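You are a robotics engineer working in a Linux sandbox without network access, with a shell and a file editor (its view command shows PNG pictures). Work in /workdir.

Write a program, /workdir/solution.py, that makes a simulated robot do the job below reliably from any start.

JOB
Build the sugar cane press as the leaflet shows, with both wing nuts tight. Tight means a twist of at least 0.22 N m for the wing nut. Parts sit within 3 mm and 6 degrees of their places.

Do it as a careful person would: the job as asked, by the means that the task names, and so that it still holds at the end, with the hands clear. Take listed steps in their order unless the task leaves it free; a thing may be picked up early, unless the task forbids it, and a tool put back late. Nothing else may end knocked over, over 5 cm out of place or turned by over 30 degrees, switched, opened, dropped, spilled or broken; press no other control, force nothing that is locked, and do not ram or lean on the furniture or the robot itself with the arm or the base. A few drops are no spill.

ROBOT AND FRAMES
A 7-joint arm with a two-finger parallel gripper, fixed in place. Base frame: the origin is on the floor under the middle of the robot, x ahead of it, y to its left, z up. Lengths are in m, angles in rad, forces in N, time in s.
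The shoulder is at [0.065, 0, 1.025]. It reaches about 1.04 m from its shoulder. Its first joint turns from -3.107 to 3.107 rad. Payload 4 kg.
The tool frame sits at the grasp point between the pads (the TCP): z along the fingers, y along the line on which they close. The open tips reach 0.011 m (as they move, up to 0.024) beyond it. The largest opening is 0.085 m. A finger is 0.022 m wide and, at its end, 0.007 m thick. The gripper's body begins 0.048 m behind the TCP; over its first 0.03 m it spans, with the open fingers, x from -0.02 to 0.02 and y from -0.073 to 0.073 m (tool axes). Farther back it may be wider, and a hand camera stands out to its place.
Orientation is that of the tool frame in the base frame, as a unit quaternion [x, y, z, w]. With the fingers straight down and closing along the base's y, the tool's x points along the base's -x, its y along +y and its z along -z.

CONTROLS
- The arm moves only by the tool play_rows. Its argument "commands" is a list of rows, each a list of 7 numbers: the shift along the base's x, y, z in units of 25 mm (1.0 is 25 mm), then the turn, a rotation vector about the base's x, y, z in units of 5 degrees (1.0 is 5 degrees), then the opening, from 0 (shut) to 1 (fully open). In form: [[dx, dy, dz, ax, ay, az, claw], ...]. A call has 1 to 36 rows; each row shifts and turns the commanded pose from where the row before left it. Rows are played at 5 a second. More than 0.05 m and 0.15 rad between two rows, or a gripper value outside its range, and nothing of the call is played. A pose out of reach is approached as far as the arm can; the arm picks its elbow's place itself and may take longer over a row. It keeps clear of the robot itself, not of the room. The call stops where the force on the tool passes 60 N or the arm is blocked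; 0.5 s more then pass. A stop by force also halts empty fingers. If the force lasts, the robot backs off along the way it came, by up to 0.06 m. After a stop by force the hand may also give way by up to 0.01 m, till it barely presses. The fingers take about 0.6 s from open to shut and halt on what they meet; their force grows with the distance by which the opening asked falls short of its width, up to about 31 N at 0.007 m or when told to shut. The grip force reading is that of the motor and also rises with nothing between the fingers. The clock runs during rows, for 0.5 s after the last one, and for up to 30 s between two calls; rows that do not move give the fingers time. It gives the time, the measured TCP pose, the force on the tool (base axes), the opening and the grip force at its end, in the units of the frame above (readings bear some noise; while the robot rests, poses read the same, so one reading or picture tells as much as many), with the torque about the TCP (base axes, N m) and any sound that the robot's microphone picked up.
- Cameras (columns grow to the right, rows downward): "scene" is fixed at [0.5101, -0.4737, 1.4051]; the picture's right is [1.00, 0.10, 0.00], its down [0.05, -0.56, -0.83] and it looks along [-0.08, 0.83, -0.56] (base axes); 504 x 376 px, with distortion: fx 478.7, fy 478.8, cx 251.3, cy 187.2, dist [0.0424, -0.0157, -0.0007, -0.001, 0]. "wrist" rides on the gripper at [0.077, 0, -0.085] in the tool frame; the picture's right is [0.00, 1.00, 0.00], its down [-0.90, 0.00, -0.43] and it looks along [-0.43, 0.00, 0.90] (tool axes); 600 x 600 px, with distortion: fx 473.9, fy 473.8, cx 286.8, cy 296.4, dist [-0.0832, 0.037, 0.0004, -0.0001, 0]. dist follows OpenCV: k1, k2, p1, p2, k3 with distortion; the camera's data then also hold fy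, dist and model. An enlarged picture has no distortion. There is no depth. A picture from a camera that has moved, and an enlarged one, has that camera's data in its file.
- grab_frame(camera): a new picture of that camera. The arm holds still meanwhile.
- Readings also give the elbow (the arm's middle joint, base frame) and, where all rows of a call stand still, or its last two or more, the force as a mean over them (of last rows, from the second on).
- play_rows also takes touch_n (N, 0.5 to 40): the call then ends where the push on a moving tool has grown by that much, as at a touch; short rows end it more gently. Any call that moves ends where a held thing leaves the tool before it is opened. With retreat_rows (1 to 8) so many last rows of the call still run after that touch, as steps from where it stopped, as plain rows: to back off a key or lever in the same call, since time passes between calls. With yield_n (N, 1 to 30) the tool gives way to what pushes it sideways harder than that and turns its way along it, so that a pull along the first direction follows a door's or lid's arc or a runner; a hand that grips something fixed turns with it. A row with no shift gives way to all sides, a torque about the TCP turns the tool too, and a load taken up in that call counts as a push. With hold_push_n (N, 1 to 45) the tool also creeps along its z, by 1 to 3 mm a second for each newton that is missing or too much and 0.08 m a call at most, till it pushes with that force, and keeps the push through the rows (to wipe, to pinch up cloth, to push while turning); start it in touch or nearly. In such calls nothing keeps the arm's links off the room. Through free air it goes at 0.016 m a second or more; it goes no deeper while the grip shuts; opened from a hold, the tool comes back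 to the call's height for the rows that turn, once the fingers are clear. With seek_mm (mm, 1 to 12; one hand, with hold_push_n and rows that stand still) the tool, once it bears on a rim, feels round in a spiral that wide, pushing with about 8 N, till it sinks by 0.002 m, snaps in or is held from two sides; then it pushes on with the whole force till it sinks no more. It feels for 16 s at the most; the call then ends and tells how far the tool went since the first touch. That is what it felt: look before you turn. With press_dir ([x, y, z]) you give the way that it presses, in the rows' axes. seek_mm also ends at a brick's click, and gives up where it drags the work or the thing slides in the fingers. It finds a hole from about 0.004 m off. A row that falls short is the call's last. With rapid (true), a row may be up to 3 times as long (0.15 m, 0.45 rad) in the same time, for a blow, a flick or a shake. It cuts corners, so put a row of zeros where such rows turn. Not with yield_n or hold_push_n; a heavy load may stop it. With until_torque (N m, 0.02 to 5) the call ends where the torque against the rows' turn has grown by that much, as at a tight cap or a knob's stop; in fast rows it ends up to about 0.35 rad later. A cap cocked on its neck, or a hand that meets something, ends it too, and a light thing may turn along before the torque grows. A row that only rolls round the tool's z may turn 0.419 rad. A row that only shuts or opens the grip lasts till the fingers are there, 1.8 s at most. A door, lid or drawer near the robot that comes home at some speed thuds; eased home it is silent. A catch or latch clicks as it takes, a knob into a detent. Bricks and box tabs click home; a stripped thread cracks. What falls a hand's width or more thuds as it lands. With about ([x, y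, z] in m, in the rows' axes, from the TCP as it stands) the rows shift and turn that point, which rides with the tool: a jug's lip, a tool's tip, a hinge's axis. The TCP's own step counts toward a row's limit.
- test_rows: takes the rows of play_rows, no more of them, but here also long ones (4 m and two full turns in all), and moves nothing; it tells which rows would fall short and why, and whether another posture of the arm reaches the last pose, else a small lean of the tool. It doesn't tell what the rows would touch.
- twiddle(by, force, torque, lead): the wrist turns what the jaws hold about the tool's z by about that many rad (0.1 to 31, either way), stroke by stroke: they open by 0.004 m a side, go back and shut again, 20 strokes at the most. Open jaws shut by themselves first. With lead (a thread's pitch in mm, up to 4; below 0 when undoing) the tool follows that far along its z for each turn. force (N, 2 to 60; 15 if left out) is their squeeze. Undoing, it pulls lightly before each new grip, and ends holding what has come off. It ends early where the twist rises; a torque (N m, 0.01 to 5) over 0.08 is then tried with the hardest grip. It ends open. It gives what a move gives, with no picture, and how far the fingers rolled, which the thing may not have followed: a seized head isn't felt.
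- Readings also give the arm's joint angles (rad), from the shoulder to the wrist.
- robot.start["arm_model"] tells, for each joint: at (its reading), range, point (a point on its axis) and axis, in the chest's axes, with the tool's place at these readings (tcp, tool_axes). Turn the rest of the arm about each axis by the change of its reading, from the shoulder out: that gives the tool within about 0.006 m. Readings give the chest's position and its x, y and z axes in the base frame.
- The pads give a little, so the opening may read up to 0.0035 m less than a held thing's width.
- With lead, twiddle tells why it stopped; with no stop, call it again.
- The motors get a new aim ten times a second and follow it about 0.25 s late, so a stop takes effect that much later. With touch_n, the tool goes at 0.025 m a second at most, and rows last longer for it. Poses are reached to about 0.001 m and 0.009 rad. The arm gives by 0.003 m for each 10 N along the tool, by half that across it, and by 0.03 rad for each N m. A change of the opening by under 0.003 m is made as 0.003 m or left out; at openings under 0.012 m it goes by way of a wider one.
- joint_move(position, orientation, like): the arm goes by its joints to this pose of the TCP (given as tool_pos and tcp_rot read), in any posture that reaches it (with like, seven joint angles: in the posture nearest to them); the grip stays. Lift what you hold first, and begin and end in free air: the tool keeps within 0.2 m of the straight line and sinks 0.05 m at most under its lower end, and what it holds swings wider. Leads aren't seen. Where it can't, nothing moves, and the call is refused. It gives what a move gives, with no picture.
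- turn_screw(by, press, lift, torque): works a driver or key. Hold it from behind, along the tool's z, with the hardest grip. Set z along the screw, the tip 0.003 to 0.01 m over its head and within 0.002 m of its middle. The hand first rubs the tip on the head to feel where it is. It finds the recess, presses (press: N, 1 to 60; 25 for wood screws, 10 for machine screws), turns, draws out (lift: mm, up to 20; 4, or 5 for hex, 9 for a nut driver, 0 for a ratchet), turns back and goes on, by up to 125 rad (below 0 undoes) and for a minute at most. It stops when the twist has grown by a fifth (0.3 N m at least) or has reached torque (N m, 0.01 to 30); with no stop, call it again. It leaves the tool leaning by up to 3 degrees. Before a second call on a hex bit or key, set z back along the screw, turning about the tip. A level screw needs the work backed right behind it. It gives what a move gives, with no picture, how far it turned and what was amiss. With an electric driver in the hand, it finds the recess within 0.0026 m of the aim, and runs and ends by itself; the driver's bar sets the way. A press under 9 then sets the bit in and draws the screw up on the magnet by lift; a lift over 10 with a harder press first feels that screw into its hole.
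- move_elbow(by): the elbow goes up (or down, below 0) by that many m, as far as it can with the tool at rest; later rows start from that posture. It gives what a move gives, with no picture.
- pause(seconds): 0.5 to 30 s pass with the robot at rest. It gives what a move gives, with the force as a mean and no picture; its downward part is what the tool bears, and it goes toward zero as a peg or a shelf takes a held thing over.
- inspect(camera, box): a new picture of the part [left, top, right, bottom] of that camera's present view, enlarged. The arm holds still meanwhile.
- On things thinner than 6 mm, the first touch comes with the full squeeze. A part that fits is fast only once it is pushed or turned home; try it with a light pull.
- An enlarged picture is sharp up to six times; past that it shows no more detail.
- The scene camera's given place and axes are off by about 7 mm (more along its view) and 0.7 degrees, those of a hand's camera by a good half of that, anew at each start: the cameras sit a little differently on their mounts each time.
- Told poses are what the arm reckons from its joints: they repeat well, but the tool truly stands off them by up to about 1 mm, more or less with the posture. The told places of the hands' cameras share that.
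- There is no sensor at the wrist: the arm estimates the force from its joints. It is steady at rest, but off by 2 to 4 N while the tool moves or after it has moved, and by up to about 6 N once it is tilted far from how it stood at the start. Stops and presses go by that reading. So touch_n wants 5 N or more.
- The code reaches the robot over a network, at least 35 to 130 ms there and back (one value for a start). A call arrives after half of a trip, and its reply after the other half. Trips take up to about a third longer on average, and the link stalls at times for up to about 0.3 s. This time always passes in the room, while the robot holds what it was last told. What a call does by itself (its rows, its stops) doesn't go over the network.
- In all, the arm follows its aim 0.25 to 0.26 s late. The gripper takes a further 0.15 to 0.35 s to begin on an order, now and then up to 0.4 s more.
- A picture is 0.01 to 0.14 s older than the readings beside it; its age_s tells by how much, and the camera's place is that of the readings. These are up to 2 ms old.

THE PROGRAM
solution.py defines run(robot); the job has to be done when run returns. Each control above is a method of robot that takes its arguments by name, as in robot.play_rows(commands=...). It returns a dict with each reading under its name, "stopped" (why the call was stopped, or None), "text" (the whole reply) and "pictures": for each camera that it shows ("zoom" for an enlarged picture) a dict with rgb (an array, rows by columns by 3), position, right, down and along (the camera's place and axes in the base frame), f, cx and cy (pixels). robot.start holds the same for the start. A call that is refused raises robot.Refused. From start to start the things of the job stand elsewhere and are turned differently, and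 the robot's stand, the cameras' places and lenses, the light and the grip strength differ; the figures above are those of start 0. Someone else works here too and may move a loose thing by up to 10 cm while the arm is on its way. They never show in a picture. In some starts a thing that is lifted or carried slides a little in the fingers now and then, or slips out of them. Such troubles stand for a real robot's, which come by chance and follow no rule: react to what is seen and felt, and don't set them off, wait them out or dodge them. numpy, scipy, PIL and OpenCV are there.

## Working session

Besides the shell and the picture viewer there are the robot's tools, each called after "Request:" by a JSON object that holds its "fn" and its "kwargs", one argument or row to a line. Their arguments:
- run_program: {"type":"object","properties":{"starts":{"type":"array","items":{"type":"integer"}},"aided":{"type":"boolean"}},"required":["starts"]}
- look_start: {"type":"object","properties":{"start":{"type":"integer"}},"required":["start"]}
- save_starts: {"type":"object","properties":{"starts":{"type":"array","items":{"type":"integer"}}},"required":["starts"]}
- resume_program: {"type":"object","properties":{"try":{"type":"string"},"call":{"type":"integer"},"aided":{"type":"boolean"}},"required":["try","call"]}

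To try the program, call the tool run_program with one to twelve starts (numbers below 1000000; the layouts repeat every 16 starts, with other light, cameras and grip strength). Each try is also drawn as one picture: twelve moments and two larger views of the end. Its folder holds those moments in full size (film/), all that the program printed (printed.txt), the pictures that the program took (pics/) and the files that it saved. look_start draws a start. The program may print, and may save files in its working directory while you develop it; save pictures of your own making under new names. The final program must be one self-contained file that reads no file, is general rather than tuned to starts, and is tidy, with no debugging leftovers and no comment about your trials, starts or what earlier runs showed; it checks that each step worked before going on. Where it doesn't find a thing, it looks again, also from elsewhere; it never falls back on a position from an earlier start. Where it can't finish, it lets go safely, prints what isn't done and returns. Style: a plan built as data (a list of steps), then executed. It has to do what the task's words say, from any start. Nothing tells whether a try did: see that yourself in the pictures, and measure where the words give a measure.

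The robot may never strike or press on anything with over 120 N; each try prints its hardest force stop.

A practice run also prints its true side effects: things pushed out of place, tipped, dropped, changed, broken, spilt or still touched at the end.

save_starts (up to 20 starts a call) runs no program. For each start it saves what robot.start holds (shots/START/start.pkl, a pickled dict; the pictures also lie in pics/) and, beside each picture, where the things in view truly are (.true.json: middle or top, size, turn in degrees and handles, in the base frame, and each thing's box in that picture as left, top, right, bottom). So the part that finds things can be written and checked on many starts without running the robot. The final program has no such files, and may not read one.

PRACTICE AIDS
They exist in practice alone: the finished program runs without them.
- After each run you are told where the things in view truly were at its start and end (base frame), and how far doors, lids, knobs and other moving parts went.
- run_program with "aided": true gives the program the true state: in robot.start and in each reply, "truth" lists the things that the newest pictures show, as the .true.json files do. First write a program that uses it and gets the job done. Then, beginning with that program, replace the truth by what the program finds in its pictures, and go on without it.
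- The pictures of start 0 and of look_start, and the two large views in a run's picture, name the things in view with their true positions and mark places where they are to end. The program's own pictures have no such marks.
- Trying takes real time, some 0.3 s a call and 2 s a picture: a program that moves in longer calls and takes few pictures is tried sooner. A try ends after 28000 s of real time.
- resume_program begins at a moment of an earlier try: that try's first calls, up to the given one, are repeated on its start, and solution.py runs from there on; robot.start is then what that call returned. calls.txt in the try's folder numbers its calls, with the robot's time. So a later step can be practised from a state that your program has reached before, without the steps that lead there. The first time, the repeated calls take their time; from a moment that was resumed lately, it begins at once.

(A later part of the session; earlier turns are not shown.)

```bash
cd /workdir && cat src/60_scout.py
```

```text
# ---------------------------------------------------------------- finding things
USUAL_TABLE_HEIGHT = 0.75


def sample(image, pixels):
    """The picture's values at these pixels, zero outside it."""
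    flat = np.clip(pixels, -9, 9999).astype(np.float32).reshape(-1, pixels.shape[-2], 2)
    return cv2.remap(image.astype(np.float32), flat, None, cv2.INTER_LINEAR).reshape(pixels.shape[:-1])


def straightened(picture):
    K = np.array([[picture["f"], 0, picture["cx"]], [0, picture["f"], picture["cy"]], [0, 0, 1]])
    return View(dict(picture, rgb=cv2.undistort(picture["rgb"], K, np.array(picture["dist"]))), Camera())


def find_board(views, height=USUAL_TABLE_HEIGHT):
    """The rectangle of the board's size, within reach, that holds the most green; None if it holds little."""
    cell, best = 0.0065, (0.0, None)
    size = np.round((SHAPES["board"].high - SHAPES["board"].low)[:2] / cell).astype(int)
    line = np.arange(-1.1, 1.1, cell)
    grid = np.stack([*np.meshgrid(line, line), np.full((len(line), len(line)), height)], -1)
    green = np.max([sample(np.isin(v.colours, (GREEN, GREENISH)), v.project(grid)) for v in views], 0)
    for yaw in np.arange(0, 180, 1.0) * DEG:
        share = cv2.blur(sample(green, ((grid @ rz(yaw).T)[..., :2] - line[0]) / cell), tuple(size.tolist()))
        at = np.unravel_index(share.argmax(), share.shape)
        if share[at] > best[0]:
            best = share[at], pose(rz(yaw) @ grid[at], rz(yaw + np.pi * (grid[at][1] < 0)))
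    return fit(Thing("board", best[1]), views, (12, 8, 5), sure=RESTING) if best[0] > 0.4 else None


def find_leaflet(board, views):
    """The bright sheet that leans behind the board; None if there is none."""
    sheet = SHAPES["leaflet"].solids[0]
    rim = along_loop(sheet.loops[0], 0.035)[0]
    inward = 0.013 * unit(sheet.loops[0].mean(0) - rim)
    rings = [apply(sheet.frame, np.c_[rim + side * inward, np.zeros(len(rim))]) for side in (1, -1)]
    places = np.stack(np.meshgrid(np.arange(-0.6, 0.6, 0.014), np.arange(0.15, 0.45, 0.012), -BOARD_THICKNESS), -1)
    places, bright, best = places.reshape(-1, 1, 3), [chroma(v.rgb)[2] for v in views], (0.12, None)
    for yaw in np.arange(-30, 31, 4) * DEG:
        marks = 0
        for view, image in zip(views, bright):
            inner, outer = (view.project(apply(board.T, places + ring @ rz(yaw).T)) for ring in rings)
            step = np.clip(sample(image, inner) - sample(image, outer), -0.2, 0.5)
            marks = marks + (step * view.shows(outer) * sample(view.colours == GREY, inner)).mean(1)
        if marks.max() > best[0]:
            best = marks.max(), board.T @ pose(places[marks.argmax(), 0], rz(yaw))
    return None if best[1] is None else fit(Thing("leaflet", best[1]), views, (16, 10), sure=RESTING)


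def find_table_edge(board, views):
    """How far in front of the board's middle the table ends."""
    reach = np.arange(0.185, 0.45, 0.002)
    grid = apply(board.T, np.stack(np.meshgrid(np.linspace(-0.4, 0.4, 40), -reach, -BOARD_THICKNESS), -1)[:, :, 0])
    wood = np.sum([sample(v.colours == WOOD, v.project(grid)).sum(1) for v in views], 0)
    return reach[np.argmax(np.r_[wood[:-1] < 0.5 * wood[:5].max(), True])]


# For each kind: its colours, the main one first, and how it may lie, as (tilts, count of yaws, spins) in degrees.
COLOURS = {"base": (RED, GREY), "plate": (RED,), "bar": (RED, WOOD), "bush": (BRASS,), "gear": (GREY,),
           "roller": (GREY, GREENISH), "nut": (GREY, GREENISH)}
STEADY_TILTS = {"bush": (0, 68, 90, 180), "roller": (0, 90), "gear": (0, 180), "nut": (0, 90, 125), "bar": (0, 90)}
STANCES = {
    "base": [((0,), 60, (0,))],
    "plate": [((0,), 60, (0,))],
    "bar": [((0, 90), 60, (0,))],
    "bush": [((0, 180), 1, (0,)), ((25, 45, 68, 90, 115, 150), 18, (0,))],
    "roller": [((0,), 1, (0, 30, 60)), ((15, 30, 45, 60, 75, 90, 105), 40, (0,))],
    "gear": [((0,), 1, (0, 6, 11, 17)), ((15, 28, 45, 65), 15, (0, 7.5, 15))],
    "nut": [((0, 180), 1, range(0, 180, 12)), ((25, 50, 72, 90, 110, 130), 24, (0, 22, -22, 55, -55, 90))],
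}


@lru_cache(None)
def stances(kind):
    """The rotations in which such a thing is looked for, and the height of its middle in each."""
    shape = SHAPES[kind]
    turns = np.array([rz(2 * np.pi * k / yaws) @ rx(tilt * DEG) @ rz(spin * DEG) for tilts, yaws, spins in STANCES[kind]
                      for tilt in tilts for k in range(yaws) for spin in spins])
    return turns, ((shape.middle - shape.points) @ turns[:, 2].T).max(0)


@lru_cache(None)
def sketch(kind, side):
    """Some edges that such a thing shows to that side, measured from its middle."""
    shape = SHAPES[kind]
    eye = shape.middle + 0.4 * unit(np.array(side, float))
    p, t = shape.lines(eye)
    shown = np.flatnonzero(~shape.hides(p, eye) & (np.abs((t * unit(p - eye)).sum(1)) < 0.9))
    shown = shown[np.linspace(0, len(shown) - 1, 110).astype(int)]
    return p[shown] - shape.middle, t[shown]


def guesses(view, kind, pixel, ground, count):
    """The poses near that pixel in which the picture's edges look most like such a thing."""
    shape, window, bins = SHAPES[kind], 13, 8
    gx, gy, shrink = view.slopes(shape.radius / 20 / view.pixel_size(view.on_plane(pixel, ground + 0.02)))
    angles = np.arange(bins) * np.pi / bins
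    maps = np.array([edge_strength(gx, gy, np.cos(a), np.sin(a))[0] for a in angles])
    tinted = cv2.warpAffine(np.isin(view.colours, COLOURS[kind]).astype(np.float32), np.eye(2, 3) / shrink, gx.shape[1::-1])
    maps = (maps - 0.5 * maps.mean(0) + 0.3) * cv2.dilate(cv2.blur(tinted, (2, 2)), np.ones((3, 3)))
    pad, side = 4 * window, 2 * window + 1
    tiles = np.lib.stride_tricks.sliding_window_view(np.pad(maps, [(0, 0), (pad, pad), (pad, pad)]), (side, side), (1, 2))
    found = []
    for R, height in zip(*stances(kind)):
        middle = view.on_plane(pixel, ground + height)
        p, t = sketch(kind, tuple(np.round(5 * unit(view.eye - middle) @ R).astype(int)))
        at, normal = view.normals(middle + p @ R.T, t @ R.T)
        x, y = np.clip(np.round(at / shrink).astype(int) + pad - window, 0, np.array(tiles.shape[2:0:-1]) - 1).T
        marks = tiles[np.round(np.arctan2(normal[:, 1], normal[:, 0]) * bins / np.pi).astype(int) % bins, y, x].mean(0)
        shift = (np.array(np.unravel_index(marks.argmax(), marks.shape))[::-1] - window) * shrink
        found.append((marks.max(), pose(view.on_plane(pixel + shift, ground + height) - R @ shape.middle, R)))
    found.sort(key=lambda guess: -guess[0])
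    chosen = []
    for _, T in found[:12 * count]:
        if len(chosen) < count and all(norm(rotvec(T @ inv(other))) > 20 * DEG for other in chosen):
            chosen.append(T)
    return chosen


def filling(view, thing, others):
    """How well its colour fills the thing's outline and stays out of a band round it, and the share of it in sight."""
    at = view.project(thing.points)
    cell = thing.shape.radius / 24 / view.pixel_size(thing.middle)
    grid = np.stack(np.meshgrid(*[np.arange(a - 4 * cell, b + 4 * cell, cell)[:150] for a, b in zip(at.min(0), at.max(0))]), -1)
    pixels, low = grid.reshape(-1, 2), thing.middle[2] - thing.shape.radius
    own = view.covered(pixels, [thing], low).reshape(grid.shape[:2]).astype(np.uint8)
    band = cv2.dilate(own, np.ones((7, 7))) > cv2.dilate(own, np.ones((3, 3)))
    own, band, shown = own.ravel() > 0, band.ravel(), view.shows(pixels)
    blockers = [t for t in [view.hand, *others] if t is not None]
    alike = [t for t in others if COLOURS[thing.kind][0] in COLOURS.get(t.kind, ())]
    seen = own & shown & ~view.covered(pixels, blockers, thing.middle[2])
    band &= shown & ~view.covered(pixels, blockers[:1] + alike, low)
    if not seen.any():
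        return 0.0, 0.0
    colour = view.colours[tuple(np.clip(pixels.astype(int)[:, ::-1], 0, np.array(view.colours.shape) - 1).T)]
    spilt = (colour[band] == COLOURS[thing.kind][0]).sum() / max(band.sum(), 1)
    return np.isin(colour[seen], COLOURS[thing.kind]).mean() - 0.6 * spilt, seen.sum() / own.sum()


def search(views, kind, pixel, ground, others, also=()):
    """The best pose for such a thing near that pixel of the first view; its merit is 0.3 or more if it is real."""
    r = SHAPES[kind].radius / MM
    sure = FREE if len(views) > 1 else LEVEL if r > 80 else SINGLE_VIEW
    found = [fit(Thing(kind, T), views, (r / 5, r / 10), others, sure)
             for T in [*also, *guesses(views[0], kind, pixel, ground, 7)]]
    found = sorted(found, key=lambda thing: -thing.score)[:3]
    for thing in found:
        fit(thing, views, (min(r / 10, 4), min(r / 16, 2)), others, sure)
        fill, shown = filling(views[0], thing, others)
        steady = min(abs(tilt_of(thing.T) / DEG - tilt) for tilt in STEADY_TILTS.get(kind, (0,))) < 7
        edge_on = kind == "gear" and abs(unit(views[0].eye - thing.middle) @ thing.T[:3, 2]) < 0.4
        thing.merit = thing.score * fill * min(1, shown / 0.6) * (0 if edge_on else 1 if steady else 0.8)
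    return max(found, key=lambda thing: thing.merit)


def aimed(arm, point, direction, distance, heading):
    """The tool's pose from which the hand camera sees the point along about that direction."""
    level, eye = rz(heading) @ DOWN, point - distance * direction
    for _ in range(5):
        R = swing(level @ arm.mount[:3, 2], unit(point - eye)) @ level
        T = arm.within_reach(pose(eye - R @ arm.mount[:3, 3], R))
        eye = (T @ arm.mount)[:3, 3]
    return T


def vantage(arm, bench, point, direction, distance):
    """The handiest pose for looking at the point along that direction, or None."""
    direction, options = unit(np.array(direction, float)), []
    for heading in np.arange(0, 360, 20) * DEG:
        T = aimed(arm, point, direction, distance, heading)
        if arm.reaches(T):
            q, astray = arm.joints(T), norm((T @ arm.mount)[:3, 3] - point + distance * direction)
            options.append((20 * astray + 0.25 * abs(q[6] - arm.q[6]) + 0.1 * q[6] ** 2 + (q[5] - 1.1) ** 2
                            + tilt_of(T @ pose(R=DOWN)) ** 2, T))
    options.sort(key=lambda option: option[0])
    return next((T for _, T in options if bench.hand_room(T, OPEN) > 0.02), None)


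def sharpen(thing, views, others):
    """Fits the thing closely in each of the turns in which it looks nearly the same, and keeps the best."""
    r, best = thing.shape.radius / MM, []
    for turn in LOOKALIKES.get(thing.kind, (0,)):
        best.append(fit(Thing(thing.kind, thing.T @ pose(R=rz(turn * DEG))), views, (min(r / 10, 3), 1.2), others))
    best = max(best, key=lambda option: option.score)
    flip = pose(UP * 2 * thing.shape.middle[2], ry(np.pi)) if thing.kind in ("gear", "plate") and best.T[2, 2] < 0 else pose()
    thing.T, thing.score = best.T @ flip, best.score


REAL = 0.22
LOOKALIKES = {"gear": (0, 22.5, 45, 67.5), "plate": (0, 180), "base": (0, 180), "roller": (0, 30, 60)}
BASE_FEET = 0.0055
# Where to look for parts: a point on the board and the slant of the line of sight, both in the board's axes.
STATIONS = [((-0.36, 0.03), (0, 0.2)), ((0, 0.03), (0, 0.2)), ((0.36, 0.03), (0, 0.2)), ((0.3, 0.03), (0.5, 0.1)),
            ((0.03, 0.03), (-0.5, 0.15)), ((-0.3, 0.03), (-0.4, 0.1))]
FURTHER_STATIONS = [((x, y), (slant * side, 0.25)) for y, slant in ((-0.16, 0.55), (0.14, 0.3)) for side in (1, -1)
                    for x in (-0.48 * side, -0.22 * side, 0.05 * side, 0.32 * side)]


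class Scout:
    """Keeps the bench up to date from the hand camera's pictures."""

    def __init__(self, arm):
        self.arm, self.bench = arm, None

    @property
    def base(self):
        return self.bench.built[0]

    def go(self, T):
        if self.arm.follow(*route(self.arm, self.bench, T)):
            raise Trouble("the hand was stopped on its way")
        if abs(self.arm.q[2]) > 0.35 and self.bench.hand_room(T, OPEN, 0.08) > 0.07:
            self.arm.jump(T)

    def visit(self, stations):
        """Goes to each of the stations that can be reached."""
        for at, slant in stations:
            board = self.bench.board.T
            T = vantage(self.arm, self.bench, apply(board, [*at, 0]), board[:3, :3] @ [*slant, -1], 0.47)
            if T is not None:
                far = abs(wrap(self.arm.joints(T)[0] - self.arm.q[0])) > 0.7 and self.arm.T[2, 3] > self.bench.top + 0.34
                if not (far and self.arm.jump(T)):
                    self.go(T)
                yield

    def find_bench(self):
        """Finds the board and the leaflet roughly, with the scene camera or else with the hand's."""
        arm = self.arm
        arm.follow(*column(arm, arm.T, USUAL_TABLE_HEIGHT + 0.37))
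        views = [straightened(arm.robot.start["pictures"]["scene"])]
        board = find_board(views)
        for azimuth in np.array([60, 20, -20, -60]) * DEG if board is None else ():
            if arm.jump(tool_pose(arm.shoulder + rz(azimuth) @ [0.45, 0, 0.2], azimuth + np.pi / 2)):
                views.append(arm.look())
                board = find_board(views[1:])
        if board is None:
            raise Trouble("the board is not in sight")
        self.bench = Bench(board)
        self.bench.fixed += filter(None, [find_leaflet(board, views)])
        return views[0]

    def circle_base(self):
        """Pictures of the base from five sides."""
        arm, middle = self.arm, self.base.middle
        azimuth = np.arctan2(*(middle - arm.shoulder)[1::-1])
        for heading, pitch, side in ((50, -20, 1), (110, 10, -1), (180, 35, 1), (250, 10, 1), (310, -20, -1)):
            R = rz(azimuth + heading * DEG) @ ry(pitch * DEG) @ DOWN
            T = arm.within_reach(pose(middle + R @ ([0, side * 0.06, 0] - apply(arm.mount, [0, 0, 0.32])), R))
            if self.bench.hand_room(T, OPEN) > 0.01:
                self.go(T)
                yield arm.look(middle, 0.15)

    def get_bearings(self):
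        """Finds the base, learns from it how the hand camera sits, and then places the board and the leaflet well."""
        scene, views, arm = self.find_bench(), [], self.arm
        for _ in self.visit(STATIONS + FURTHER_STATIONS):
            if not views:
                arm.camera.balance(arm.look())
            views.append(self.scan((RED,)))
            if self.bench.built and len(views) > 2:
                break
        else:
            raise Trouble("the base is not in sight")
        base = self.base
        calibrate(arm.camera, base, list(self.circle_base()))
        board = find_board(views, base.T[2, 3] - BASE_FEET) or self.bench.board
        leaflet = find_leaflet(board, views + [scene])
        self.bench = Bench(board)
        self.bench.fixed += filter(None, [leaflet])
        self.bench.built, self.bench.front = [base], find_table_edge(board, views)

    def survey(self, wanted):
        """Looks over the table, from more places if not all the wanted kinds turn up."""
        for n, _ in enumerate(self.visit(STATIONS + FURTHER_STATIONS)):
            self.scan()
            if n > 1 and not Counter(wanted) - Counter(t.kind for t in self.bench.loose if t.merit > 1.2 * REAL):
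                break

    def close_in(self, thing):
        """Brings the camera to where it has a clear, near view of the thing."""
        arm, options, others = self.arm, [], self.bench.around(thing)
        distance, points = 0.22 + 0.8 * thing.shape.radius, thing.points[::7]
        for azimuth in np.arange(0, 360, 45) * DEG:
            T = vantage(arm, self.bench, thing.middle, rz(azimuth) @ [0.45, 0, -1], distance)
            if T is not None:
                eye = (T @ arm.mount)[:3, 3]
                hidden = np.any([np.zeros(len(points))] + [t.hides(points, eye) for t in others], 0).mean()
                astray, q7 = abs(norm(eye - thing.middle) - distance), arm.joints(T)[6]
                options.append((5 * hidden + 10 * astray + 0.1 * abs(q7 - arm.q[6]) + tilt_of(T @ pose(R=DOWN)), azimuth, T))
        if not options:
            raise Trouble(f"there is no way to look at the {thing.kind}")
        self.go(min(options)[2])

    def look_closely(self, thing):
        """Enlarged pictures of the thing from either side of where the hand is."""
        arm, start, views = self.arm, self.arm.T, []
        for side in (-1, 1):
            shifts = (arm.within_reach(shifted(start, start[:3, 1] * side * d)) for d in (0.075, 0.05, 0.025))
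            self.go(next((T for T in shifts if self.bench.hand_room(T, OPEN) > 0.015), start))
            views.append(arm.look(thing.middle, 1.3 * thing.shape.radius + 0.008))
        return views

    def study(self, part):
        """Finds out exactly how a loose part lies; returns it, or what has been found in its place."""
        bench, middle, kind = self.bench, part.middle, part.kind
        self.close_in(part)
        self.scan()
        part = min((t for t in bench.loose if t.kind == kind), key=lambda t: norm(t.middle - middle), default=None)
        if part is None or norm(part.middle - middle) > 0.03:
            raise Trouble(f"the {kind} is not where it was seen")
        views, others = self.look_closely(part), bench.around(part)
        found = search(views, kind, views[0].project(part.middle), part.points[:, 2].min(), others, [part.T])
        sharpen(found, views, others)
        if found.merit < 0.8 * REAL:
            bench.loose.remove(part)
            raise Trouble(f"what looked like a {kind} is none")
        part.T, part.score = found.T, found.score
        self.settle(part, part.middle + UP, 2.5 * MM)
        return part

    def ground_at(self, view, pixel):
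        """The height of whatever fixed or built thing lies behind this pixel."""
        ray = view.on_plane(pixel, self.bench.top + np.arange(40, -1, -1)[:, None] * 0.004)
        hit = np.min([t.distance(ray) for t in [self.bench.board] + self.bench.built], 0) < 2 * MM
        return ray[hit.argmax(), 2] if hit.any() else self.bench.top - BOARD_THICKNESS

    def settle(self, thing, eye, most):
        """Slides a thing along the line from the eye till it rests on the board or table, if it is that near to it."""
        points = thing.points
        on_board = self.bench.board.distance(points * [1, 1, 0] + UP * self.bench.board.middle[2]) < -0.5 * MM
        above = (points[:, 2] - self.bench.top + BOARD_THICKNESS * ~on_board).min()
        if abs(above) < most and thing.shape.radius < 0.08:
            ray = thing.middle - eye
            thing.T = shifted(thing.T, -ray * above / ray[2])

    def unexplained(self, view, colour):
        """Where on the table the picture, at half its size, has that colour and no known thing to account for it."""
        colours, bench = view.colours[::2, ::2], self.bench
        pixels = 2 * np.stack(np.meshgrid(*map(np.arange, colours.shape[::-1])), -1)
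        table = bench.top - BOARD_THICKNESS
        x, y, _ = np.moveaxis(apply(inv(bench.board.T), view.on_plane(pixels, table)), -1, 0)
        mask = (colours == colour) & (np.abs(x) < 0.75) & (y < 0.5) & (y > (4 if colour == GREY else -40) * MM - bench.front)
        if colour == GREY:
            top = cv2.morphologyEx(np.isin(colours, (GREEN, WOOD)).astype(np.uint8), cv2.MORPH_OPEN, np.ones((5, 5)))
            if top.any():
                cv2.fillConvexPoly(top, cv2.convexHull(cv2.findNonZero(top)), 1)
            mask &= cv2.erode(top, np.ones((3, 3))) > 0
        left = mask.astype(np.uint8)
        for things, margin in (([t for t in bench.things if colour in COLOURS.get(t.kind, ())], 3),
                               ([view.hand] + [t for t in bench.fixed if t.kind == "leaflet"], 11)):
            known = np.zeros(mask.shape, np.uint8)
            known[mask] = view.covered(pixels[mask], things, table - MM)
            left[cv2.dilate(known, np.ones((margin, margin))) > 0] = 0
        return left

    def identify(self, view, pixel, kinds):
        """The thing of one of these kinds that lies at this pixel, or None."""
        ground, found = self.ground_at(view, pixel), []
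        for kind in kinds:
            radius = SHAPES[kind].radius
            at = view.on_plane(pixel, ground + min(radius / 2, 0.03))
            close = view if radius > 0.08 else self.arm.look(at, 1.7 * radius)
            others = [t for t in self.bench.things if t is not self.bench.board and norm(t.middle - at) < t.shape.radius + 0.1]
            thing = search([close], kind, close.project(at), ground, others)
            self.settle(thing, close.eye, BOARD_THICKNESS + 2 * MM)
            twins = [t for t in others if t.kind in COLOURS and t.distance(thing.points).min() < -4 * MM]
            if thing.merit > REAL and not twins:
                found.append(thing)
                if thing.merit > 2 * REAL:
                    break
        return max(found, key=lambda thing: thing.merit, default=None)

    def kinds_for(self, colour, area):
        """What a patch of that colour and area (mm^2) could be, the likeliest first."""
        if colour == RED:
            known = {t.kind for t in self.bench.things}
            kinds = ("base", "plate") if area > 12000 else ("plate", "bar", "base") if area > 5000 else ("bar", "plate")
            return [kind for kind in kinds if kind not in known and area > 1200]
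        if colour == BRASS:
            return ["bush"] if area > 120 else []
        return ["gear", "roller"] if area > 1100 else ["nut", "gear", "roller"] if area > 500 else ["nut"] * int(area > 60)

    def still_there(self, thing):
        view, others = self.arm.look(thing.middle, 1.7 * thing.shape.radius), self.bench.around(thing)
        seen = fit(Thing(thing.kind, thing.T), [view], (4, 2), others, STEADY)
        return seen.score * filling(view, seen, others)[0] > 0.7 * REAL and norm(seen.middle - thing.middle) < 5 * MM

    def scan(self, colours=(RED, BRASS, GREY)):
        """Forgets loose things that are no longer where they were, and adds those that are new in sight."""
        view, bench = self.arm.look(), self.bench
        for thing in list(bench.loose):
            if view.shows(view.project(thing.middle)):
                fill, shown = filling(view, thing, bench.around(thing))
                if shown > 0.5 and fill < 0.6 and not self.still_there(thing):
                    bench.loose.remove(thing)
        for colour in colours:
            tried, mask = np.zeros(view.colours[::2, ::2].shape, np.uint8), self.unexplained(view, colour)
            for _ in range(25):
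                blobs = cv2.morphologyEx(mask * (1 - tried), cv2.MORPH_OPEN, np.ones((2, 2)))
                blobs = cv2.morphologyEx(blobs, cv2.MORPH_CLOSE, np.ones((3, 3)))
                count, labels, stats, middles = cv2.connectedComponentsWithStats(blobs)
                if count == 1:
                    break
                k = 1 + stats[1:, 4].argmax()
                cell = 2 * view.pixel_size(view.on_plane(2 * middles[k], bench.top)) / MM
                spots = np.argwhere(labels == k)[:, ::-1]
                span = {RED: 150, BRASS: 18, GREY: 35}[colour] / cell
                for _ in range(6):
                    centre = spots[norm(spots - middles[k], axis=1).argmin()]
                    middles[k] = spots[norm(spots - centre, axis=1) < span].mean(0)
                kinds = self.kinds_for(colour, stats[k, 4] * cell ** 2)
                thing = self.identify(view, 2 * middles[k], kinds)
                if thing:
                    (bench.built if thing.kind == "base" else bench.loose).append(thing)
                    mask = self.unexplained(view, colour)
                else:
                    tried[tuple(spots[norm(spots - middles[k], axis=1) < 1.3 * span].T[::-1])] = 1
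        return view
```

```bash
cd /workdir && cat dev/log.py dev/t1.py dev/t2.py dev/p1.py dev/tools.py dev/build.py; ls runs | tail -8; cat runs/026_start3/printed.txt | tail -30
```

```text
import pickle as _pk, time as _tm, traceback as _tb
np.set_printoptions(precision=1,suppress=True,linewidth=200)
_S=dict(n=0,calls=0,pics=0,arm=None,t0=_tm.time(),views=[])
def show(T): return f"{T[:3,3]*1000} yaw {yaw_of(T)/DEG:.1f} lean {rotvec(swing(UP,T[:3,2]))[:2]/DEG}"
def _say(*a):
    print(f"[{_S['arm'].state['time_s']:.0f}s c{_S['calls']}]",*a)
def _draw(view,things,others=()):
    im=view.rgb.copy()
    for th in things:
        p,t=view.edges_of(th,[o for o in list(things)+list(others) if o is not th])
        for u in view.project(apply(th.T,p)): cv2.circle(im,tuple(np.round(u*16).astype(int)),14,(0,255,255) if th.kind in('base','plate','bar') else (255,0,255),-1,cv2.LINE_AA,4)
    return im
def _snap(view,things,tag,others=()):
    cv2.imwrite(f"v{_S['calls']:04d}_{tag}.jpg",_draw(view,things,others)[...,::-1],[cv2.IMWRITE_JPEG_QUALITY,80])
def _wrap(owner,name):
    def deco(f):
        old=owner[name] if isinstance(owner,dict) else getattr(owner,name)
        new=lambda *a,**k:f(old,*a,**k)
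        if isinstance(owner,dict): owner[name]=new
        else: setattr(owner,name,new)
    return deco
@_wrap(Arm,'__init__')
def _(old,s,robot): old(s,robot); _S['arm']=s
@_wrap(Arm,'call')
def _(old,s,control,**k):
    _S['calls']+=1; r=old(s,control,**k); st=s.state
    snd=[l for l in st['text'].splitlines() if 'sound' in l.lower() or 'heard' in l.lower()]
    if (r and not 'touch_n' in k) or snd or control not in('play_rows',): _say('   call',control,'stop:',(r or '')[:90],'F',np.array(st['ft_force']),'gap',round(st['finger_gap']*1000,1),f'q3 {s.q[2]:.2f}',snd or '')
    return r
@_wrap(Arm,'look')
def _(old,s,*a):
    _S['calls']+=1; _S['pics']+=1; v=_S['view']=old(s,*a); _S['prev']=_S.get('last'); _S['last']=v
    _S['views'].append((_S['calls'],v.f,v.centre,v.told,s.T,s.gap)); return v
def _rel(s,T): return show(inv(s.bench.board.T)@T)
@_wrap(Scout,'get_bearings')
def _(old,s):
    old(s); c=s.arm.camera; _say('bearings base',show(s.base.T),'cam',c.error[:3,3]*1000,rotvec(c.error)/DEG*10,'front',round(s.bench.front,3),'leaflet',[_rel(s,t.T) for t in s.bench.fixed[2:]])
@_wrap(Scout,'scan')
def _(old,s,*a):
    before=list(s.bench.loose); v=old(s,*a); f=lambda t:f"{t.kind}{np.round(apply(inv(s.bench.board.T),t.middle)*1000).astype(int).tolist()}t{tilt_of(t.T)/DEG:.0f}m{t.merit:.2f}"
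    ch=['-'+f(t) for t in before if t not in s.bench.loose]+['+'+f(t) for t in s.bench.loose if t not in before]
    if ch: _say('  scan',' '.join(ch)); _snap(v,s.bench.loose,'scan',s.bench.built)
    return v
@_wrap(Scout,'survey')
def _(old,s,*a): old(s,*a); _say('survey',dict(Counter(t.kind for t in s.bench.loose)))
@_wrap(Scout,'study')
def _(old,s,part):
    m=part.middle; p=old(s,part); _say(f'  study {p.kind} score {p.score:.2f} moved {norm(p.middle-m)*1000:.1f} tilt {tilt_of(p.T)/DEG:.0f}',_rel(s,p.T)); _snap(_S['last'],[p],'study',s.bench.around(p)); return p
@_wrap(globals(),'plan_taking')
def _(old,arm,bench,part,seat):
    t=_tm.time(); r=old(arm,bench,part,seat)
    if r: g,up=r; _say(f"  plan w{g.width*1000:.1f} play {g.play*1000:.1f} lean {180-tilt_of(part.T@g.T)/DEG:.0f} up {up if up is None else round(between(up,UP)/DEG)} {_tm.time()-t:.1f}s")
    else: _pk.dump(([(t.kind,t.T) for t in bench.fixed],[(t.kind,t.T) for t in bench.built],[(t.kind,t.T) for t in bench.loose if t is not part],(part.kind,part.T),seat,arm.q),open(f"stuck{_S['calls']}.pkl",'wb'))
    return r
@_wrap(globals(),'fit')
def _(old,thing,views,reaches,others=(),sure=FREE):
    T0,m=thing.T,thing.middle; r=old(thing,views,reaches,others,sure); who=sys._getframe(2).f_code.co_name
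    if who in('pick','sight_base','sight_built','confirm'):
        _say(f"   {who} {thing.kind} {thing.score:.2f} shift {(thing.middle-m)*1000} turn {rotvec(thing.T@inv(T0))/DEG}"); _snap(views[-1],[thing],who,others)
    return r
import sys
@_wrap(Handler,'sight_load')
def _(old,s):
    T0,m=s.held.T,s.held.middle
    try: old(s)
    finally:
        if s.held: l=s.load; fit(l,[_S['last']],(0.8,)); _say(f"   load {l.score:.2f} gap {s.arm.gap*1000:.1f} shift {(s.held.middle-m)*1000} turn {rotvec(s.held.T@inv(T0))/DEG}"); _snap(_S['last'],[s.load],'load')
@_wrap(Handler,'move')
def _(old,s,*poses,**k):
    r=old(s,*poses,**k)
    if 'touch_n' in k: _say(f"   guarded{k['touch_n']} {'TOUCH' if r else 'free'} left {(s.arm.T[:3,3]-poses[-1][:3,3])*1000} F {np.array(s.arm.state['ft_force'])}")
    elif norm(s.arm.T[:3,3]-poses[-1][:3,3])>0.002 and not r: _say('   SHORT',(s.arm.T[:3,3]-poses[-1][:3,3])*1000,s.arm.q)
    return r
@_wrap(Handler,'put_down')
def _(old,s,up):
    p=old(s,up); _say('  put',_rel(s,p.T)); return p
def _save(s,name):
    pack=lambda ts:[(t.kind,t.T,getattr(t,'merit',1),t.score) for t in ts]; a=s.arm; b=s.bench
    _pk.dump(dict(arm={k:v for k,v in a.__dict__.items() if k not in('robot','state','camera')},err=a.camera.error,cast=a.camera.cast,fixed=pack(b.fixed),built=pack(b.built),loose=pack(b.loose),front=b.front,held=s.held and pack([s.held]),width=s.width,calls=_S['calls']),open(name+'.pkl','wb'))
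def _load(robot,f):
    st=_pk.load(open(f,'rb')); a=Arm.__new__(Arm); a.__dict__.update(st['arm']); a.robot=robot; a.state=robot.start; a.camera=Camera(); a.camera.error=st['err']; a.camera.cast=st['cast']; _S['arm']=a; _S['calls']=st['calls']
    def un(ps):
        out=[]
        for k,T,m,sc in ps: t=Thing(k,T); t.merit,t.score=m,sc; out.append(t)
        return out
    sc=Scout(a); fx=un(st['fixed']); b=sc.bench=Bench(fx[0]); b.fixed,b.built,b.loose,b.front=fx,un(st['built']),un(st['loose']),st['front']
    s=Builder(a,sc); s.held=st['held'] and un(st['held'])[0]; s.width=st['width']; return s
@_wrap(Builder,'do')
def _(old,s,step):
    _say('==',step.name); _save(s,f"ck{_S['calls']}"); return old(s,step)
@_wrap(globals(),'run')
def _(old,robot):
    try: old(robot)
    except Exception: print(_tb.format_exc()[-1500:])
    finally:
        _pk.dump(_S['views'],open('views.pkl','wb')); _say('END pics',_S['pics'],f"real {_tm.time()-_S['t0']:.0f}s")
PLAN[:]=PLAN[:10]+PLAN[12:]
def st(a,tag):
    s=a.state; print(f"  [{s['time_s']:.1f} c{_S['calls']}] {tag}: z {s['tool_pos'][2]*1000:.2f} F {np.array(s['ft_force'])} M {np.round(s['ft_torque'],2).tolist()} gap {s['finger_gap']*1000:.1f} gf {s['grip_force']} q7 {a.q[6]:.2f} stop={(s['stopped'] or '')[:100]}")
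def run(robot):
    b=_load(robot,'/workdir/runs/024_start3/ck436.pkl'); a=b.arm; step=PLAN[11]
    b.fetch('nut',b.seat(step)); S=b.aim(step); _save(b,'aimed'); st(a,'aimed'); _pk.dump(S,open('S.pkl','wb'))
    b.move(b.tool_at(S,0.022)); print(b.lower(S,0.009,5)*1000); st(a,'on stud'); b.sight_load(); _save(b,'onstud'); st(a,'saved')
    a.call('twiddle',by=9,force=15,torque=0.3,lead=1.25); st(a,'twiddle'); print(a.state['text'][:700])
    n=b.load; v=b.picture(n); _snap(v,[],'after')
exec(open('dev/recl.py').read())
from multiprocessing import Pool
cv2.setNumThreads(1)
class R: Refused=Exception
SE=[('bush',a,17) for a in AXLES]+[('roller',a,18.6) for a in AXLES]+[('plate',(0,0),99.5)]+[('bush',a,99.9) for a in AXLES]+[('nut',a,111.5) for a in STUDS]+[('gear',a,119.5) for a in AXLES]+[('bar',KING,131.5)]
def test(i):
    r=pickle.load(open(recs()[i],'rb')); rb=R(); rb.start=r['start']; a=Arm(rb); tr=truth(r)
    err,cast,B,L,T=pickle.load(open(f'dev/prep{i}.pkl','rb'))
    b=Bench(Thing('board',B)); b.fixed.append(Thing('leaflet',L)); b.built=[Thing('base',T)]
    for k,P in pickle.load(open(f'dev/found{i}.pkl','rb')):
        th=Thing(k,P); c=[t for t in tr if t['kind']==k and norm(t['c']-th.middle)<0.02]
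        if k=='nut':
            if abs(apply(inv(B),th.middle)[0])>0.5 or abs(P[2,0])>0.7: continue
            cam=Camera(); cam.error,cam.cast=err,cast; r2=load(i); W=views(r2,cam); c_=th.middle
            V=[crop(r2,n,cam,c_,0.04,400) for n in range(6) if W[n].shows(W[n].project(c_),20) and not W[n].hand.hides(c_[None],W[n].eye)[0]][:3]
            th=search(V,'nut',V[0].project(c_),th.points[:,2].min(),[],[P]); sc=Scout(a); sc.bench=b; sc.settle(th,th.middle+UP,0.004)
        elif not c: continue
        elif c[0]['tilt']<3 or (k=='gear' and c[0]['tilt']>177): 
            R_=rz(yaw_of(P)); th.T=pose(c[0]['c']-R_@th.shape.middle,R_)
        b.loose.append(th)
    out=f'{i-16}:'
    for k,at,z in SE:
        seat=T@pose([at[0]*MM,at[1]*MM,z*MM]); done=False
        for p in sorted([t for t in b.loose if t.kind==k],key=lambda t:tilt_of(t.T)):
            s=''
            for n in range(4):
                t0=time.time(); pl=plan_taking(a,b,p,seat); dt=time.time()-t0
                if pl is None: s+=f' [{k} t{tilt_of(p.T)/DEG:.0f} STUCK {dt:.0f}s]'; break
                g,up=pl; W=p.T@g.T
                if up is None:
                    s+=f' {k[:2]}'+(f'({dt:.0f}s)' if dt>3 else '')+(f'p{g.play/MM:.0f}' if g.play<0.005 else ''); done=True; break
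                with b.without(p): P=resting(a,b,k,g,up,free_spots(a,b,p.middle))
                tilt=tilt_of(P)
                s+=f' <{k[:2]} t{tilt_of(p.T)/DEG:.0f} r{np.arcsin(p.T[2,0])/DEG*(k=="nut"):.0f} w{g.width/MM:.0f} l{180-tilt_of(W)/DEG:.0f}>{180-tilt_of(P@g.T)/DEG:.0f} t{abs(tilt)/DEG:.0f} {dt:.0f}s>'
                if abs(tilt)<0.6: P=pose(np.r_[P[:2,3],b.top],rz(yaw_of(P)))
                elif k=='bush': P=pose(np.r_[P[:2,3],b.top],rz(np.arctan2(P[1,2],P[0,2])))@pose([0,0,0.0085],ry(68*DEG))
                p.T=P
            out+=s
            if done: b.loose.remove(p); break
        if not done: out+=f' NO-{k}'
        b.built.append(Thing(k,seat))
    return out
if __name__=='__main__':
    with Pool(2) as p: print('\n'.join(p.map(test,[int(x) for x in sys.argv[1:]] or list(recs()),1)))
import pickle, json, sys, time, glob
def draw(view,things,scale=1,others=()):
    im=cv2.resize(view.rgb,None,fx=scale,fy=scale,interpolation=cv2.INTER_CUBIC).copy()
    for th in things:
        p,t=view.edges_of(th,[o for o in list(things)+list(others) if o is not th])
        for u in view.project(apply(th.T,p)): cv2.circle(im,tuple(np.round(((u+0.5)*scale-0.5)*16).astype(int)),14,(0,255,255) if th.kind in('base','plate','bar') else (255,0,255),-1,cv2.LINE_AA,4)
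    return im
def sheet(ims,name='pics/m.png',cols=3):
    ims=list(ims); h=max(i.shape[0] for i in ims); w=max(i.shape[1] for i in ims)
    ims=[np.pad(i,((0,h-i.shape[0]),(0,w-i.shape[1]),(0,0))) for i in ims]
    while len(ims)%cols: ims.append(ims[0]*0)
    cv2.imwrite(name,np.vstack([np.hstack(ims[i:i+cols]) for i in range(0,len(ims),cols)])[...,::-1])
np.set_printoptions(precision=4,suppress=True,linewidth=160)
def load_views(f):
    out=[]
    for tag,kind,T,rgb,fl,c,told,tool,gap,err in pickle.load(open(f,'rb')):
        cam=Camera(); cam.error=err
        v=View(dict(rgb=rgb,f=fl,cx=c[0],cy=c[1],position=told[:3,3],right=told[:3,0],down=told[:3,1],along=told[:3,2]),cam,Thing('hand',tool,hand_shape(round(gap/MM))))
        v.tag,v.kind,v.guess,v.tool=tag,kind,T,tool; out.append(v)
    return out
def show(T): return f"{np.round(T[:3,3]*1000,2)} yaw {yaw_of(T)/DEG:.1f} lean {np.round(rotvec(swing(UP,T[:3,2]))[:2]/DEG,2)}"
def edge_report(thing,views,reach=0.8):
    # mean outward offset (mm) for each circle of a lathe
    out={}
    for v in views:
        T=v.fitted; th=Thing(thing.kind,T,thing.shape); tr=Trace(v,th,reach*MM,())
        if not len(tr.points): continue
        gap,w,push=tr.match(2.5); p=tr.points; rad=unit(p*[1,1,0])@T[:3,:3].T
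        for i in range(len(p)):
            key=(round(np.hypot(*p[i,:2])*1000,1),round(p[i,2]*1000,1))
            out.setdefault(key,[]).append((push[i]@rad[i]*MM,push[i]@T[:3,2]*MM,gap[i],w[i]))
    for k,a in sorted(out.items()):
        a=np.array(a)
        if len(a)<15*len(views)/3: continue
        J=a[:,:2]; w=a[:,3]; H=(J.T*w)@J; x=np.linalg.solve(H+1e-3*np.trace(H)*np.eye(2),J.T@(w*a[:,2]))
        print(k,len(a),f'w {w.mean():.2f} dr {x[0]:+.2f} dz {x[1]:+.2f}')
import sys,glob
# usage: build.py [extra files...]  -> solution.py ; 'upto=NN' limits the sources
args=sys.argv[1:]; upto=99
if args and args[0].startswith('upto='): upto=int(args.pop(0)[5:])
src=[f for f in sorted(glob.glob('/workdir/src/*.py')) if int(f.split('/')[-1][:2])<=upto]
txt=''.join(open(f).read() for f in src).rstrip()+'\n'
for f in args: txt+='\n\n'+open(f).read()
open('/workdir/solution.py','w').write(txt); compile(txt,'solution.py','exec'); print(len(txt.splitlines()),'lines')
023_start27
023_start28
023_start29
023_start30
023_start31
024_start3
025_start3
026_start3
[474s c451]   study nut score 0.56 moved 3.4 tilt 90 [ 94.7 165.4   8.4] yaw 100.8 lean [12.6 89.1]
[474s c451]   plan w36.6 play 6.0 lean 22 up 28 3.7s
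[483s c453]    pick nut 0.60 shift [ 0.  -0.3 -0. ] turn [-0.4 -0.3 -0.7]
[486s c455]    guarded8 free left [-0.3  0.2 -0.1] F [-1.6 -1.2  2.7]
[488s c457]    guarded6 free left [0.  0.5 1.2] F [-1.  -0.6  2. ]
[491s c459]    call play_rows stop: stopped in row 1: the held thing left the tool; the commanded pose is now the measured one F [-1.1 -1.   0.2] gap 4.1 q3 0.20 
Traceback (most recent call last):
  File "solution.py", line 1788, in run
    b.fetch('nut',b.seat(step)); S=b.aim(step); _save(b,'aimed'); st(a,'aimed'); _pk.dump(S,open('S.pkl','wb'))
    ~~~~~~~^^^^^^^^^^^^^^^^^^^^
  File "solution.py", line 1515, in fetch
    self.pick(part, grip)
    ~~~~~~~~~^^^^^^^^^^^^
  File "solution.py", line 1459, in pick
    self.check_hold()
    ~~~~~~~~~~~~~~~^^
  File "solution.py", line 1412, in check_hold
    raise Trouble(f"the {kind} is not in the fingers")
<run_path>.Trouble: the nut is not in the fingers
```

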